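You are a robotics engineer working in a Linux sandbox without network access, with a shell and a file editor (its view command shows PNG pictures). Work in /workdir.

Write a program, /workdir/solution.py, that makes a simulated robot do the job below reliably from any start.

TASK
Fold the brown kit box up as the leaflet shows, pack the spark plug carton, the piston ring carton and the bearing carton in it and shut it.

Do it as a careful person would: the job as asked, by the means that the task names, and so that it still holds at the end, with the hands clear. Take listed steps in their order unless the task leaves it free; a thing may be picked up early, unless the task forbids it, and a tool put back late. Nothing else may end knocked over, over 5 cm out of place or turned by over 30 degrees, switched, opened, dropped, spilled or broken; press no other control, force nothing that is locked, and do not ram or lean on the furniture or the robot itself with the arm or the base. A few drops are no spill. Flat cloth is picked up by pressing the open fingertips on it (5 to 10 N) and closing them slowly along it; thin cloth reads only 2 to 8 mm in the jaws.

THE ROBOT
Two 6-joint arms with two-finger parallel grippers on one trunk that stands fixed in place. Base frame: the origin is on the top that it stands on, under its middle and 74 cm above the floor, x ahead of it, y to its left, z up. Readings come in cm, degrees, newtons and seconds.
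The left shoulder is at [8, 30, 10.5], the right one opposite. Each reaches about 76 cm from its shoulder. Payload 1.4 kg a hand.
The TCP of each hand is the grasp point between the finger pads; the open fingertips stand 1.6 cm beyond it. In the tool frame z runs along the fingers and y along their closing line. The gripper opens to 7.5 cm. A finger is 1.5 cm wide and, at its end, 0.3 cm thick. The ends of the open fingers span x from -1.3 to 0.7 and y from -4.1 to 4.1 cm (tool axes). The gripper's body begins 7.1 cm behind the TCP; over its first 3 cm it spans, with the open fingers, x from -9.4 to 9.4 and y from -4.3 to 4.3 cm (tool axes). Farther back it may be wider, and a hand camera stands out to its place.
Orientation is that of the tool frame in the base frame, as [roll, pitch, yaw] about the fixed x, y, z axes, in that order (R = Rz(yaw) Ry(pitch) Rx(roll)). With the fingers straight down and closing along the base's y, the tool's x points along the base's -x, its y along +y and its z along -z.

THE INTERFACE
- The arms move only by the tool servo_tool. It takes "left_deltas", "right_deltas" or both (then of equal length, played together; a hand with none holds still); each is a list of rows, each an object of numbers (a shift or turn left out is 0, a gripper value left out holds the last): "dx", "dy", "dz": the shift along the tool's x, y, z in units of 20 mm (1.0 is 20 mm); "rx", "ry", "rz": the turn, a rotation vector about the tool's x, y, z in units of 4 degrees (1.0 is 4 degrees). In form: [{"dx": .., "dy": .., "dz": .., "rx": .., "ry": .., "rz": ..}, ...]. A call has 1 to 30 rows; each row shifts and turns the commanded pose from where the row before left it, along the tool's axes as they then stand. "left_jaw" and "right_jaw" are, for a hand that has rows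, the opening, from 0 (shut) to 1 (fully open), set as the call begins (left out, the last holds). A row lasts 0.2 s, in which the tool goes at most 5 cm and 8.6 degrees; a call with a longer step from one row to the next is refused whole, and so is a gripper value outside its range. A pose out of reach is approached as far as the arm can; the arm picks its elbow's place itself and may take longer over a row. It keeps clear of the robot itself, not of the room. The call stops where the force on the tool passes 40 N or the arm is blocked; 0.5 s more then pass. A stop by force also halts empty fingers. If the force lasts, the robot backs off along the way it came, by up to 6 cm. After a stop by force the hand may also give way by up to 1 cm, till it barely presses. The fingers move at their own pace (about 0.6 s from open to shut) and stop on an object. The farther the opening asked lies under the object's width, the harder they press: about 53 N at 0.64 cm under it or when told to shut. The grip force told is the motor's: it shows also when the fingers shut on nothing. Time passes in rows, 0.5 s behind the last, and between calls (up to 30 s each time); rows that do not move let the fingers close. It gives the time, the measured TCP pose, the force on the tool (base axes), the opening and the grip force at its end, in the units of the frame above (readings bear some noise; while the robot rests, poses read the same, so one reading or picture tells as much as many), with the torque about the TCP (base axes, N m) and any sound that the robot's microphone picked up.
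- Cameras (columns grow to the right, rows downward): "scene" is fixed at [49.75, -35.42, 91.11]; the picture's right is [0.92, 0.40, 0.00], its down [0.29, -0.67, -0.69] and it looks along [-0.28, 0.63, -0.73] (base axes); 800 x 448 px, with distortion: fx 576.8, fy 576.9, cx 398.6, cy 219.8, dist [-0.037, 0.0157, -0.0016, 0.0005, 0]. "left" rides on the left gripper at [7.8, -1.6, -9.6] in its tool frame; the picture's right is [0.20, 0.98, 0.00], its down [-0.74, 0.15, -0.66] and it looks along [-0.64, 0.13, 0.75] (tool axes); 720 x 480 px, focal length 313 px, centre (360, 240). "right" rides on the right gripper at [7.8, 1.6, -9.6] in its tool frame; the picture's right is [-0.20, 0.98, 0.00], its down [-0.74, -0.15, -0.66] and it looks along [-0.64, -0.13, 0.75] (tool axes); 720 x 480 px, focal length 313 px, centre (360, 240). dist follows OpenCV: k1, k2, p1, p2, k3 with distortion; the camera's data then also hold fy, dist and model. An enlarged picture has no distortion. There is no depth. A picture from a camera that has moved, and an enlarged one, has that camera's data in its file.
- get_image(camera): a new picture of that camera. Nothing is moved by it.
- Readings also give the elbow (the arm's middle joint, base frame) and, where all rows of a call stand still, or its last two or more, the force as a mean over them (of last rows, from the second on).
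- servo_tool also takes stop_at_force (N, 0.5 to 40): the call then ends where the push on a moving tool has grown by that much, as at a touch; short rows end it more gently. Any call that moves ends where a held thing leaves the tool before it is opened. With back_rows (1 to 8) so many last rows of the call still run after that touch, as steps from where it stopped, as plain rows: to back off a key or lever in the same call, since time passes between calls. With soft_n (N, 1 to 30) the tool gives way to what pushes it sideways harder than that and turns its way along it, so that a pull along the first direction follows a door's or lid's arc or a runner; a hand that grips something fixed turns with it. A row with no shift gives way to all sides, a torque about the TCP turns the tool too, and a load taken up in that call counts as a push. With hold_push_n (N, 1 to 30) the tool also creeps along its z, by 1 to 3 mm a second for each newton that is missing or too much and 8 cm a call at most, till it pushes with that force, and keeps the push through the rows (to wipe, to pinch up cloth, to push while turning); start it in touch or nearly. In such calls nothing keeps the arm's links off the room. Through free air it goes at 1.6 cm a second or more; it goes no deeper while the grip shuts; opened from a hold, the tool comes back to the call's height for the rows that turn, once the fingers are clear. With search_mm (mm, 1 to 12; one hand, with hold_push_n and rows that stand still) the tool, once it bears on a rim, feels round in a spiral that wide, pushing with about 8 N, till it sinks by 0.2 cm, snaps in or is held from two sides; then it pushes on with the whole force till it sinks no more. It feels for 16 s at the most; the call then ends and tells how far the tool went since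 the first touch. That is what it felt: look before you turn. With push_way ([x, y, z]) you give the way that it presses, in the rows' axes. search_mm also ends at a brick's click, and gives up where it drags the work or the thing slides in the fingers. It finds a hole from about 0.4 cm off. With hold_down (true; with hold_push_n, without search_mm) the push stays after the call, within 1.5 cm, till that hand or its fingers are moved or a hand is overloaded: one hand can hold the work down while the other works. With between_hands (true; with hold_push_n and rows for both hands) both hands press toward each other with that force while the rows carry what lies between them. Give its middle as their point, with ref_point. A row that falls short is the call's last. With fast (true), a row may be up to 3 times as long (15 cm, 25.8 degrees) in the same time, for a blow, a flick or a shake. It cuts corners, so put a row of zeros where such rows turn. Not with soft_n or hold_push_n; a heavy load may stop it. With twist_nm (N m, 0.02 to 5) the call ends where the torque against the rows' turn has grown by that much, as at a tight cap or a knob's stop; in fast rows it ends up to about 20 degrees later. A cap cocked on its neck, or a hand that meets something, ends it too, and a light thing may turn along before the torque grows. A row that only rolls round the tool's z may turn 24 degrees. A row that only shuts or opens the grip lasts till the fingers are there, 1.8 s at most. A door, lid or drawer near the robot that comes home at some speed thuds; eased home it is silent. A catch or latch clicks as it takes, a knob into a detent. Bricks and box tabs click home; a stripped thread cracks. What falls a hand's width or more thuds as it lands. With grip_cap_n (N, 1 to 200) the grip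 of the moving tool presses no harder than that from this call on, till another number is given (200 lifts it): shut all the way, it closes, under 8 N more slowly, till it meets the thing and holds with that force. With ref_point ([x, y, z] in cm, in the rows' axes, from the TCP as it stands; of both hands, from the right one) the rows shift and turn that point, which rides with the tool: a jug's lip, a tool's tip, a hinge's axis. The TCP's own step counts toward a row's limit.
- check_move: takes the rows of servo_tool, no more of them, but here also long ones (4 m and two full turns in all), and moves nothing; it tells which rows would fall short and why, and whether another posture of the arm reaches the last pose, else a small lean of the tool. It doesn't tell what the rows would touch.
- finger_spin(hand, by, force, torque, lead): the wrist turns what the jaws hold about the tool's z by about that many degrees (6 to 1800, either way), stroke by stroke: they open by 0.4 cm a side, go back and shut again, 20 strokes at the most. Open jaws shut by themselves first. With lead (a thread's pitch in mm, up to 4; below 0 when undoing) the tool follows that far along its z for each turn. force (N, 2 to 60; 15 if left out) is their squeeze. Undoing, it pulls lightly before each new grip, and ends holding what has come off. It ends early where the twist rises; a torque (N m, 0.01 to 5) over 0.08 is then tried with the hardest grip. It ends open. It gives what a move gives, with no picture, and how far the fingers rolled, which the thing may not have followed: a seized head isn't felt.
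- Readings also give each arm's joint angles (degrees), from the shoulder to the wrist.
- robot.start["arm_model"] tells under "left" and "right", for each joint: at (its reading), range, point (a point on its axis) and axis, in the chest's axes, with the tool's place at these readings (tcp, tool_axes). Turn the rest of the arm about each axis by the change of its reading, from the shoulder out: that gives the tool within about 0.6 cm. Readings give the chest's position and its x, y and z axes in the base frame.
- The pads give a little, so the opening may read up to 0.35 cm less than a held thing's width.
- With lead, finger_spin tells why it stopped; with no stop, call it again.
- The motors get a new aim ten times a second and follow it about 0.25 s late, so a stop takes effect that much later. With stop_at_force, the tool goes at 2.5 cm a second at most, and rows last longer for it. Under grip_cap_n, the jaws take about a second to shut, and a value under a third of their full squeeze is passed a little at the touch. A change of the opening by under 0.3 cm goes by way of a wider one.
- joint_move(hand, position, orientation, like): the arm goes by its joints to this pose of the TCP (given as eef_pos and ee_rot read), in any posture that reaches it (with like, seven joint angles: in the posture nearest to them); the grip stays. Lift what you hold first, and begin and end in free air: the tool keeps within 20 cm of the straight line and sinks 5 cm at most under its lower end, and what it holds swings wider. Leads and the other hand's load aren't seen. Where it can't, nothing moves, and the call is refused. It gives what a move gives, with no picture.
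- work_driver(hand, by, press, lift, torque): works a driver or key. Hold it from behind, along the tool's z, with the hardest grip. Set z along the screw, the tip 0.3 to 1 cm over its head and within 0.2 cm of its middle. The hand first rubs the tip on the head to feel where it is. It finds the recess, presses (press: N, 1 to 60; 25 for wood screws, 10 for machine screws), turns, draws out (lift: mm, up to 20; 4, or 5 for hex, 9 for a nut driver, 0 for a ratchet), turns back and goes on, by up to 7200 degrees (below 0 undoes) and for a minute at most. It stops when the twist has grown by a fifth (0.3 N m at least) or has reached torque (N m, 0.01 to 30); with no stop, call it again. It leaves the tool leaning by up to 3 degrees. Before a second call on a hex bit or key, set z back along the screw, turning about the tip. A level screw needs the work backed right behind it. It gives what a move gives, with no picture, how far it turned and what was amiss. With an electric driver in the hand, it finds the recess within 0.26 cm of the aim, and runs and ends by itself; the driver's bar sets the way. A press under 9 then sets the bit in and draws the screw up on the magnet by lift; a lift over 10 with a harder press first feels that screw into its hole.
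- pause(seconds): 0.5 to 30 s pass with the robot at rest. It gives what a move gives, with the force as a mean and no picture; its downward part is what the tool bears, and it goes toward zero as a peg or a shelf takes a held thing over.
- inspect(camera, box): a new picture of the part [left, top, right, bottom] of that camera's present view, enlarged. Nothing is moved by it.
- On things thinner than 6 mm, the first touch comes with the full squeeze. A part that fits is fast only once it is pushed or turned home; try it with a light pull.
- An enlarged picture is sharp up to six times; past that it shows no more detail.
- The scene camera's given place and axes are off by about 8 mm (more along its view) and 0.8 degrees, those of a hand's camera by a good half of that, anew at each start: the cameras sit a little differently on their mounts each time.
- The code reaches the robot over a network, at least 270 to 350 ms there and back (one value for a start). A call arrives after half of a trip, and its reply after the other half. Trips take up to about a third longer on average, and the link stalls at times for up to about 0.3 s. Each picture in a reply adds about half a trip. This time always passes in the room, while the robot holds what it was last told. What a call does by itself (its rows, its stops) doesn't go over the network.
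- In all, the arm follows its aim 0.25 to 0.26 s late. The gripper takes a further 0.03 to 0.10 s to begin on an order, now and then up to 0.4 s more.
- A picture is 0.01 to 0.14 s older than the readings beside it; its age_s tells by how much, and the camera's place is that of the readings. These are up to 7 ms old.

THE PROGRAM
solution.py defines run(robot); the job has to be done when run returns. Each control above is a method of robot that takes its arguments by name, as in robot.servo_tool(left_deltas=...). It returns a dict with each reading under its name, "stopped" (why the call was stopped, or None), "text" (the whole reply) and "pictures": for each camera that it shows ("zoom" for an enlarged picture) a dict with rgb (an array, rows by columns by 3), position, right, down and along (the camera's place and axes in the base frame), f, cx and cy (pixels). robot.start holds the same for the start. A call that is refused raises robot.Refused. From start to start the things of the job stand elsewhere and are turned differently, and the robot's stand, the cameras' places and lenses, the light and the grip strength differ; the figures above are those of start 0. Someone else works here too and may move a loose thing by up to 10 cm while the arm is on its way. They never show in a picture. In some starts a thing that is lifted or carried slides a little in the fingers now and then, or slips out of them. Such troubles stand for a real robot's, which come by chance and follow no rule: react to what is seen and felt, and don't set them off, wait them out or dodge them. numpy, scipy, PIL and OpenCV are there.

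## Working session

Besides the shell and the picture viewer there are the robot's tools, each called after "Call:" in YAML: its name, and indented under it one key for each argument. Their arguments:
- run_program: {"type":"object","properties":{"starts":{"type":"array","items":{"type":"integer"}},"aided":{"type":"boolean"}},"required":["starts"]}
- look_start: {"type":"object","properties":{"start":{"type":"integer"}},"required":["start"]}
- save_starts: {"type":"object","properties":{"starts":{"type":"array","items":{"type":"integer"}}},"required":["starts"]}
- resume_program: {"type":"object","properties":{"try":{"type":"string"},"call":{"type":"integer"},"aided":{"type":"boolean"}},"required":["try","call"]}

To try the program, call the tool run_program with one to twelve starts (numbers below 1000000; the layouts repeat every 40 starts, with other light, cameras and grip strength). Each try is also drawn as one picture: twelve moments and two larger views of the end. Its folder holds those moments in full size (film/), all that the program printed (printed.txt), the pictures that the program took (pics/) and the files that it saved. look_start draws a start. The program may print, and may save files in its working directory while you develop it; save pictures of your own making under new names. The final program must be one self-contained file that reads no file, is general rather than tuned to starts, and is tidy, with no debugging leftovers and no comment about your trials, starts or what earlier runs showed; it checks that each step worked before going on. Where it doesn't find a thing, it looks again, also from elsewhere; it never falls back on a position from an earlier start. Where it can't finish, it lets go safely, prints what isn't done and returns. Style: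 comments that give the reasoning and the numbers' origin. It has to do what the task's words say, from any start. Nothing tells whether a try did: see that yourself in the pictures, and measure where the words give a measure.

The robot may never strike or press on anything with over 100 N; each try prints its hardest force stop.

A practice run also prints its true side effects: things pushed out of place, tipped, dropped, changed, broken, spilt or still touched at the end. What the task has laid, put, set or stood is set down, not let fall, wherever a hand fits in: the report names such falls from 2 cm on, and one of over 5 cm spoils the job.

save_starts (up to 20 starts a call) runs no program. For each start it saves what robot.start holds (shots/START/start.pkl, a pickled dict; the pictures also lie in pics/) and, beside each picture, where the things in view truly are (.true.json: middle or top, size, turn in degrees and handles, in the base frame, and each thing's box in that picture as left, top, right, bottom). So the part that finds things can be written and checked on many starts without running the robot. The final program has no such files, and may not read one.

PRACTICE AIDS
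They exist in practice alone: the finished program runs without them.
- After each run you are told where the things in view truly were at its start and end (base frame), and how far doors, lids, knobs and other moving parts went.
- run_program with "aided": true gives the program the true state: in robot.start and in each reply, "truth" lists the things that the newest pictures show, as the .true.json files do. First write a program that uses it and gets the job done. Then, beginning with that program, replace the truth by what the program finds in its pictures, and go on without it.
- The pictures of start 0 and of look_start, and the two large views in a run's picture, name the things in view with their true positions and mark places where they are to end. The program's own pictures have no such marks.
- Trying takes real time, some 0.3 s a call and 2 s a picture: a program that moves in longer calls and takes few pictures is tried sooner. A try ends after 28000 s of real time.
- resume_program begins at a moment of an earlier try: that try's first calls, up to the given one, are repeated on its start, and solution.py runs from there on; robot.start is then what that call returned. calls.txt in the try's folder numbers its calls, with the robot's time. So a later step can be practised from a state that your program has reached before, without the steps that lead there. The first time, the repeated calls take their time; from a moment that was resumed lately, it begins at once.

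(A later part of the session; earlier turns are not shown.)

```bash
cd /workdir && wc -l src/*.py && cat mk
```

```text
   252 src/a_arm.py
   140 src/b_box.py
   179 src/c_rig.py
   469 src/d_sight.py
   128 src/dev.py
   380 src/e_fold.py
   461 src/f_job.py
    15 src/g_run.py
  2024 total
#!/bin/bash
# mk 'P dict' [exp.py] [out]: development build;  mk final
cd /workdir
if [ "$1" = final ]; then cat src/[a-g]_*.py > solution.py; else (cat src/[a-g]_*.py; echo "P = {**globals().get('P', {}), **dict($1)}"; cat src/dev.py ${2:-/dev/null}) > ${3:-solution.py}; fi
```

```bash
cd /workdir && cat src/e_fold.py
```

```text
# ---------------------------------------------------------------- hand movements at the box

DOWN = np.diag([-1.0, 1, -1])
Aim = namedtuple("Aim", "pose force point")
Step = namedtuple("Step", "hand aims jaw grip step still exact", defaults=(None, None, 2.0, 0, False))


class Hold:
    """A hand in a frame: fingers down, closing along its x, the camera toward one end of its y (flip),
    tipped toward -y by tilt. A lean is toward +x."""

    def __init__(self, frame, flip, tilt=0):
        self.frame, self.flip, self.tilt = frame, flip, tilt

    def at(self, x, y, z, lean=0, finger=0, push=(0, 0, 0)):
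        """Puts the point of the tips' line that lies finger cm from its middle at (x, y, z)."""
        axes = rot(Y, lean) @ rot(X, self.tilt) @ rot(Z, -90 * self.flip) @ DOWN
        # The tips are 1.2 cm wide, and a tipped hand leads with a corner.
        point = vec(-0.6 * self.flip * np.sign(self.tilt), finger * self.flip, TIP)
        return Aim(self.frame @ pose(axes, vec(x, y, z) - axes @ point), self.frame[:3, :3] @ push, point)

    def along(self, angle, radius, y=0, **rest):
        """The fingers along a panel that is folded by angle, their tips radius from its crease."""
        return self.at(radius * cos(angle), y, radius * sin(angle), 90 - angle, **rest)


def postures(aims, frames, hand):
    """Joint aims (frames, aims, 6) for aims that are given in each of these frames."""
    poses, forces, points = map(np.array, zip(*aims))
    frames = np.array(frames)
    q = joints(frames[:, None] @ poses, hand)
    loaded = forces.any(1)
    if loaded.any():
        forces = np.einsum("fij,aj->fai", frames[:, :3, :3], forces[loaded])
        q[:, loaded] += give(q[:, loaded].reshape(-1, 6), hand, forces.reshape(-1, 3),
                             np.tile(points[loaded], (len(frames), 1))).reshape(len(frames), -1, 6)
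    return q


def script_room(script, frames, card=np.zeros((0, 3))):
    """The least room that the arms have in a list of steps, for each frame it could be played in.
    A hand that pushes is checked both where it is and where it is aimed."""
    frames, room = np.array(frames), np.full(len(frames), 9.0)
    held = {hand: np.tile(joints(parked(hand), hand), (2, len(frames), 1)) for hand in HANDS}
    for hand, aims, *_ in script:
        aims = aims[:-1:3] + aims[-1:]
        for loaded in (0, 1):
            fit = room > 0
            if not aims or not fit.any():
                continue
            q = postures([aim._replace(force=aim.force * loaded) for aim in aims], frames[fit], hand)
            held[hand][loaded, fit], q = q[:, -1], q.reshape(-1, 6)
            other = held[OTHER[hand]][loaded, fit].repeat(len(aims), 0)
            gaps = np.minimum(own_room(q, hand, loaded), arms_gap({hand: q, OTHER[hand]: other}))
            if loaded:
                # The robot takes itself for blocked when it trails its aim by 15 cm.
                places = frames[fit, None, :3] @ vec(*(aim.pose[:, 3:] for aim in aims))
                gaps = np.minimum(gaps, 15 - np.linalg.norm(link_frames(q, hand)[:, 6, :, 3] - places.reshape(-1, 3), axis=1))
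            else:
                # Card gives way, and the balls are some 5 mm too large: a touch counts as just enough room.
                points = (card @ frames[fit, :3, :3].transpose(0, 2, 1) + frames[fit, None, :3, 3]).repeat(len(aims), 0)
                gaps = np.minimum(gaps, 1.8 + 1.5 * wrist_gap(q, hand, points))
            room[fit] = np.minimum(room[fit], gaps.reshape(fit.sum(), -1).min(1))
    return room


def moved(aim, by, force=None):
    return Aim(by @ aim.pose, by[:3, :3] @ aim.force if force is None else force, aim.point)


def chain(*parts):
    """Where a run of panels ends in a crease's frame; each is given by its length and its angle to the bench."""
    return sum(length * vec(cos(angle), 0, sin(angle)) for length, angle in parts)


def pinch_up(box, hand, flip, tilt, y, name):
    """Lifts a flat panel to about 22 degrees. One fingertip pins the card 1.5 cm inside the crease, the other
    comes along the bench to the panel's cut edge and takes it up as the hand tips inward about the first.
    The jaws shut gently at first, since a hard pressed tip that slides fast on the bench jolts the arm."""
    hold, x, press = Hold(box.crease(name), flip, tilt), -1.5, 28
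    width = WIDTHS[name] * cos(box.angles[name]) - x - 0.2

    def pressed(opening, force, outer_share):
        aim = hold.at(x, y, 0.05, 3, -opening / 2, -force * Z)
        return aim._replace(point=vec(0, (outer_share - 0.5) * opening * flip, TIP))

    return [Step(hand, [hold.at(x, y, 3.5, 3, -OPEN / 2)], jaw=OPEN),
            Step(hand, [hold.at(x, y, 0.2, 3, -OPEN / 2), pressed(OPEN, 18, 0.35)], step=1, still=1),
            Step(hand, [pressed(width, 18, 0.35)], jaw=0, grip=7, still=8),
            Step(hand, [pressed(width, press, 0.3)], step=1),
            Step(hand, [], jaw=0, grip=15, still=2),
            Step(hand, [hold.at(x, y, 0.05, -lean, -width / 2, -press * Z) for lean in range(0, 41, 8)], step=1),
            Step(hand, [hold.at(x, y, 0.2, -30, -OPEN / 2)], jaw=OPEN, still=1),
            Step(hand, [hold.at(x, y, 4, -15, -OPEN / 2)])]


def scoop(box, hand, flip, tilt, y, name):
    """Takes hold of a panel that is only just lifted. The outer finger goes deep under its edge,
    clear of the bench, and wedges it up as the jaws shut."""
    hold, opening, lean = Hold(CREASES[name], flip, tilt), 3.0, 36
    edge, _, high = apply(np.linalg.inv(CREASES[name]) @ box.panels[name] @ CREASES[name], WIDTHS[name] * X)
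    depth = min(2.8, high / cos(lean))
    x, z = edge - depth * sin(lean) - 0.5, high - depth * cos(lean) - 0.1

    def at(x, z):
        return hold.at(x, y, max(z, 0.4), lean, opening / 2)

    return [Step(hand, [at(edge + 1.2, max(4, high + 1))], jaw=opening),
            Step(hand, [at(edge + 1.2, z)], step=1.5, exact=True),
            Step(hand, [at(x, z)], step=0.6),
            Step(hand, [hold.at(x - 0.5, y, z + 0.5, lean)], jaw=0, grip=35, step=0.4, still=3)]


def grip_wall(box, hand, flip, tilt, y, name):
    hold, angle = Hold(box.crease(name), flip, tilt), box.angles[name]
    return [Step(hand, [hold.along(angle, WIDTHS[name] + 2.5, y)], jaw=3.5),
            Step(hand, [hold.along(angle + 3, 2.3, y)]),
            Step(hand, [], jaw=0, grip=45, still=3)]


def crease_over(box, hand, flip, tilt, y, name, top):
    hold, angle, width = Hold(box.crease(name), flip, tilt), box.angles[name], WIDTHS[name]
    taking, rest = (scoop if angle < 45 else grip_wall)(box, hand, flip, tilt, y, name), 0.68 * top - 17
    return taking + [
        Step(hand, [hold.along(a, 2.3, y, push=vec(1, 0, min(0, 80 - a) / 12))
                    for a in np.linspace(max(54, angle), top, 10)], still=24),
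        Step(hand, [hold.along(a, 2.5, y) for a in np.linspace(top, rest + 20, 5)]),
        Step(hand, [hold.along(rest + 8, 3, y)], jaw=4, still=1),
        Step(hand, [hold.along(rest + 2, width + 2.5, y)])]


def set_wall(box, hand, flip, tilt, y, name, angle):
    hold = Hold(box.crease(name), flip, tilt)
    return grip_wall(box, hand, flip, tilt, y, name) + [
        Step(hand, [hold.along(angle, 2.3, y, push=-3 * Z)], still=2),
        Step(hand, [hold.along(angle, 2.3, y)], jaw=3.5, still=1),
        Step(hand, [hold.along(angle, 8, y)])]


def pin(hand, y, flip, heading, lean):
    """Three steps: over a point of the box's middle line, down on it with 21 N, and up again. The hand leans
    toward a heading, away from the other. Its fingers widen to one side, so their tips stand to the other."""
    hold = Hold(planar(0, y, heading), flip)
    over, touch, press = (hold.at(0, 1.6 * flip, z, lean, push=-force * Z) for z, force in ((8, 0), (0.6, 0), (0.3, 21)))
    return [Step(hand, [over], jaw=0.5, step=3), Step(hand, [touch, press], step=1.5), Step(hand, [touch, over], step=3)]


def wipe_ear(box, hand, flip, lean, name, top):
    s, e = np.sign(PANELS[name][1])
    side = box.angles[PANELS[name][0]]
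    hold, radius, opening = Hold(np.eye(4), e, -42 * e), 4.2, 4.5

    def at(angle, z=0, force=0):
        x = HALF_WIDTH - radius * sin(angle) + (0.3 + 3 * cos(side)) * max(cos(angle), 0)
        z += np.interp(angle, (-5, 50, 110), (1.1, 1.9, 1.4)) + radius * cos(side) * max(sin(angle), 0)
        return hold.at(s * x, e * (HALF_DEPTH + radius * cos(angle)), z, s * np.interp(angle, (50, 100), (8, 0)),
                       s * opening / 2, force * vec(-s * cos(angle), -e * sin(angle), 0))

    start = min(box.angles[name], 60) - 24
    *down, up = pin(OTHER[hand], 14 if e < 0 else -9.5, flip, -90 * e, lean)
    return down + [
        Step(hand, [at(start, 6.5)], jaw=opening),
        Step(hand, [at(start)], exact=True),
        Step(hand, [at(a, force=1 + a / 80) for a in np.linspace(start + 20, top, 10)], step=1.5, still=16),
        Step(hand, [at(110), at(80), at(65), at(65, 6)]), up]


def lead_front(box, hand, flip, tilt):
    """Takes the inner wall and leads the front wall up by it, to 75 degrees; it then rests at about 45."""
    hold = Hold(CREASES["front wall"], flip, tilt)
    *down, up = pin(OTHER[hand], 4, -flip, 90, 42)

    def at(wall, curl, force=0, along=2.9):
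        place = chain((WALL, wall), (WIDTHS["wall top"], wall + curl / 4), (along, wall + curl))
        return hold.at(*place, 90 - wall - curl, push=force * vec(-1, 0, -0.3))

    return down + scoop(box, hand, flip, tilt, 0, "inner wall") + [
        Step(hand, [at(*angles, 5) for angles in np.linspace((5, 50), (75, 25), 7)], still=12),
        Step(hand, [at(56, 25, 3), at(40, 25)]),
        Step(hand, [], jaw=3.5, still=1),
        Step(hand, [at(42, 25, along=7.5)]), up]


def crease_top(box, hand, flip, tilt, y):
    """The wall top is too narrow to fold by itself, so the jaws clamp it together with the inner wall, their tips
    at its crease. They turn to 138 degrees, pressing the front wall down; the crease then rests at about 60."""
    hold, wall = Hold(CREASES["front wall"], flip, tilt), box.angles["front wall"]
    inner = sum(box.angles[name] for name in FRONT)
    start = max(wall + 8, inner - 17)

    def at(wall, angle, force=0, out=0):
        return hold.at(*chain((WALL + 0.05, wall), (out, inner)) + y * Y, 90 - angle, push=-force * Z)

    return [Step(hand, [at(wall, inner, out=7.5)], jaw=3.5),
            Step(hand, [at(wall, start, out=1), at(wall - 2, start)], step=1.5, exact=True),
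            Step(hand, [], jaw=0, grip=200, still=3),
            Step(hand, [at(*each) for each in np.linspace((wall - 4, start + 12, 2), (8, 138, 8.6), 7)], still=18),
            Step(hand, [at(20, 136, 4), at(34, 132, 2), at(28, 98)]),
            Step(hand, [], jaw=3, still=1),
            Step(hand, [hold.at(3, y, 9.5, -10)])]


def roll_front(box, hand, flip, tilt):
    hold, push = Hold(CREASES["front wall"], flip, tilt), 9
    *down, up = pin(OTHER[hand], 4.3, -flip, 90, 53)

    def at(lean, opening, radius=3.6, wall=90, push=push, weight=2):
        return hold.at(*chain((radius, wall), (0.2, wall - 90)), lean, opening / 2, chain((push, wall + 90), (weight, -90)))

    def before(x, z, lean=56):
        return hold.at(x, 0, z, lean, OPEN / 2)

    return down + [
        Step(hand, [before(9, 9, 20), before(11, 5)], jaw=OPEN),
        Step(hand, [before(8, 1.5), before(5, 0.6), before(3.4, 0.6)]),
        Step(hand, [at(56, OPEN, wall=wall, push=push * wall / 90) for wall in range(30, 91, 15)], step=1.5),
        Step(hand, [at(38, 5)], jaw=5, grip=40, step=1),
        Step(hand, [at(20, 3.4)], jaw=3.4, step=1),
        Step(hand, [at(5, 3.4, 3.1, weight=3), at(0, 3.4, 1.2, weight=6)], step=1),
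        Step(hand, [at(0, 1, 1.2, push=push / 2, weight=0)], jaw=0, grip=200, step=1, still=3),
        Step(hand, [at(0, 1, 0.5, push=push / 2, weight=24)], grip=9, step=0.6, still=3),
        Step(hand, [at(0, 1, 0.5, push=push / 2)], step=1),
        Step(hand, [hold.at(-0.3, 0, 1.2)], jaw=3, grip=40, still=2),
        Step(hand, [hold.at(-0.3, 0, 8.5)]), up]


def press_top(box, hand, flip, tilt, x):
    """Pushes tabs home that only stand over their slots."""
    hold = Hold(planar(x, -6.4, 0), flip, tilt)
    return [Step(hand, [hold.at(0, 0, 7.5)], jaw=0, exact=True),
            Step(hand, [hold.at(0, 0, 5.6), hold.at(0, 0, 5.6, push=-26 * Z)], step=0.5, still=4),
            Step(hand, [hold.at(0, 0, 5.6), hold.at(0, 0, 8.5)])]


LID = WIDTHS["lid"]
RAISED = {"back wall": 90, "lid": 58}


def behind_lid(flip, tilt, wall, lid, along=9.5, off=0.3, force=2, inward=0):
    angle = wall + lid
    return Hold(CREASES["back wall"], flip, tilt).at(
        *chain((WALL, wall), (along, angle), (off, angle - 90)), np.clip(195 - angle, 42, 62),
        push=chain((force, angle + 90), (inward, 180)))


def before_flap(y, z, force=0):
    return Hold(np.eye(4), -1, 45).at(0, y - 0.95, z - 0.74, push=force * Y)


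def flap_edge(box):
    return apply(box.panels["lid flap"], (0, 29.5, 0))[1:]


def raise_lid(box, hand, flip, tilt, front_flip, front_tilt):
    """Shut fingertips push the lid over from behind, while the other hand presses on the front wall so that the box
    neither tips nor slides. A flat lid is first bent up by its flap, till the fingers fit under it. At the end
    the other hand has let go, so a wing that misses the box cannot be crushed, and waits before the flap."""
    hold, other, at = Hold(CREASES["back wall"], flip, tilt), OTHER[hand], partial(behind_lid, flip, tilt)
    wall, lid, flap = (box.angles[name] for name in BACK)

    def on_front(y, z, push=(0, 0, 0)):
        return Hold(pose(rot(Z, 90)), front_flip, front_tilt).at(y, 0, z, -60, push=push)

    def under_flap(wall, lid, force=0, off=0.3):
        angle = wall + lid + flap
        return hold.at(*chain((WALL, wall), (LID, wall + lid), (1.2, angle), (off, angle - 90)),
                       min(62, 50 + (wall + lid) / 2), push=chain((force, angle + 80)))

    steps, release = [], []
    if wall + lid < 125:
        steps += [Step(other, [on_front(-5.2, 9)], jaw=0),
                  Step(other, [on_front(-5.2, 6), on_front(-5.2, 5.7, (2, 0, -14))], step=1.5, still=1)]
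        if chain((WALL, wall), (LID, wall + lid))[2] < 3.3:
            steps += [Step(hand, [hold.at(23, 0, 7, 48), moved(under_flap(wall, lid), planar(0, 2.5, 0))], jaw=0, exact=True),
                      Step(hand, [under_flap(wall, lid)], step=1.5),
                      Step(hand, [under_flap(*each) for each in np.linspace((wall, lid, 2), (35, 37, 3), 6)], still=8),
                      Step(hand, [under_flap(22, 24, 1.5), under_flap(10, 10), under_flap(6, 6, off=2)])]
        steps += [Step(hand, [at(0, 7, 16.5, force=0), at(0, 8, 10.4, force=0)], jaw=0),
                  Step(hand, [at(5, 20, 10)] + [at(angle, 30) for angle in range(15, 91, 15)] + [at(91, 42)])]
        release = [Step(other, [on_front(-5.2, 6.2), on_front(-11, 7.5)])]
    y, z = flap_edge(box.folded(RAISED))
    return steps + release + [Step(hand, [at(91, 42), at(90, 60)], jaw=0, step=1, still=1),
                              Step(other, [before_flap(y - 4, z - 1)], jaw=4)]


def lower_lid(hand, flip, tilt):
    at = partial(behind_lid, flip, tilt, force=0)
    return [Step(hand, [at(angle, 30) for angle in range(90, 14, -15)] + [at(5, 20), at(5, 20, 17)])]


def tuck_flap(box, hand):
    y, z = flap_edge(box) - (0, 1)
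    return [Step(hand, [before_flap(y - 4, z), before_flap(y - 1.2, z)], exact=True),
            Step(hand, [before_flap(y, z), before_flap(y / 2 - 2.4, z / 4 + 5.25, 2.5), before_flap(-4.6, 7, 4)], step=1)]


def press_lid(box, hand, flip, tilt):
    at = partial(behind_lid, flip, tilt)
    return [Step(hand, [at(90, 75, off=3, force=0)], jaw=0),
            Step(hand, [at(90, 92, force=8)], step=1, still=14),
            Step(hand, [at(90, 90, off=1, force=0), at(90, 90, off=8, force=0)])]


def close_lid(box, hand, flip, tilt):
    """The other hand bends the flap in and keeps it so till its edge is down behind the front wall."""
    return tuck_flap(box, OTHER[hand]) + [
        Step(hand, [behind_lid(flip, tilt, 85, 80, force=7, inward=2)], step=1),
        Step(OTHER[hand], [before_flap(-9, 7.5)])] + press_lid(box, hand, flip, tilt)[1:]


def shut_lid(box, hand, flip, tilt, *front):
    return raise_lid(box, hand, flip, tilt, *front) + close_lid(box.folded(RAISED), hand, flip, tilt)


def slide(gripping, frames):
    """Takes hold of a thing in three steps and slides it through these frames, against 1 to 2 N of friction."""
    over, onto, grip = gripping
    hand, held = onto.hand, onto.aims[-1]
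    ways = headings(np.array(frames)[:, :3] @ held.pose[:, 3])
    return [step._replace(aims=[moved(aim, frames[0]) for aim in step.aims]) for step in gripping] + [
        Step(hand, [moved(held, frame, 1.5 * way) for frame, way in zip(frames, ways)], step=2.5, still=1),
        Step(hand, [moved(held, frames[-1], 0 * Z)], jaw=3, still=1),
        Step(hand, [moved(over.aims[0], frames[-1])])]


def slide_box(box, hand, flip, tilt, name, frames):
    return slide(grip_wall(box, hand, flip, tilt, 0, name), frames)


def slide_tray(hand, flip, tilt, spot, frames):
    """The rim stands only 6 mm over the tray's floor, so the inner fingertip rests on that as the jaws shut."""
    hold = Hold(planar(*spot), flip, tilt)
    return slide([Step(hand, [hold.at(0, 0, 4)], jaw=3.2),
                  Step(hand, [hold.at(0, 0, 0.35, push=-4 * Z)], step=1.2),
                  Step(hand, [], jaw=0, grip=200, still=3)], frames)


def headings(points):
    ways = np.gradient(points, axis=0)
    return ways / np.hypot(np.linalg.norm(ways, axis=1), 0.3)[:, None]


def drag(hand, flip, tilt, spot, frames):
    """Slides the flat blank through these frames under the open fingertips. They hold on it with a friction of
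    about 1, and it on the bench with about 0.5. They stand abreast, so that the pull lifts neither."""
    press, ways = 14, headings(frames[:, :3] @ vec(*spot, 0, 1))
    x, y, _ = np.einsum("fij,fi->j", frames[:, :3, :3], ways)
    hold = Hold(planar(*spot, atan2(y, x) + 90), flip, tilt)
    over, touch, down = (hold.at(0, 0, z, push=-force * Z) for z, force in ((4, 0), (CARD, 0), (CARD, press)))
    return [Step(hand, [moved(over, frames[0])], jaw=OPEN),
            Step(hand, [moved(aim, frames[0]) for aim in (touch, down)]),
            Step(hand, [moved(down, frame, press * (0.5 * way - Z)) for frame, way in zip(frames, ways)], step=1.5, still=2),
            Step(hand, [moved(aim, frames[-1]) for aim in (touch, over)])]


def shove(hand, flip, frames):
    """Pushes the shut box along by its front wall; two fingertips wide apart keep it from turning."""
    hold = Hold(np.eye(4), flip, 35 - 10 * flip)
    aims = [hold.at(0, -11, 8), hold.at(0, -11, 2), hold.at(0, -8.1, 2)]
    return [Step(hand, [moved(aim, frames[0]) for aim in aims], jaw=OPEN),
            Step(hand, [moved(aims[2], frame) for frame in frames] + [moved(aim, frames[-1]) for aim in aims[::-1]], step=1.5)]


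def take(hand, hold, opening):
    """The fingertips go to 3 mm over the tray's floor."""
    return [Step(hand, [hold.at(0, 0, 6.5)], jaw=OPEN, exact=True),
            Step(hand, [hold.at(0, 0, 3.2)], jaw=opening, exact=True),
            Step(hand, [hold.at(0, 0, 0.7)], step=1.2, exact=True),
            Step(hand, [], jaw=0, grip=25, still=5),
            Step(hand, [hold.at(0, 0, 7.5)], step=1.5)]


def lay(hand, hold, opening):
    """The carton is eased down till the soft arm leans on it a little; only then do the jaws open."""
    return [Step(hand, [hold.at(0, 0, 7.5), hold.at(0, 0, 3.4)], exact=True),
            Step(hand, [hold.at(0, 0, 0.35)], step=0.8, still=1),
            Step(hand, [], jaw=opening, still=2),
            Step(hand, [hold.at(0, 0, 7.5)], step=1.5)]
```

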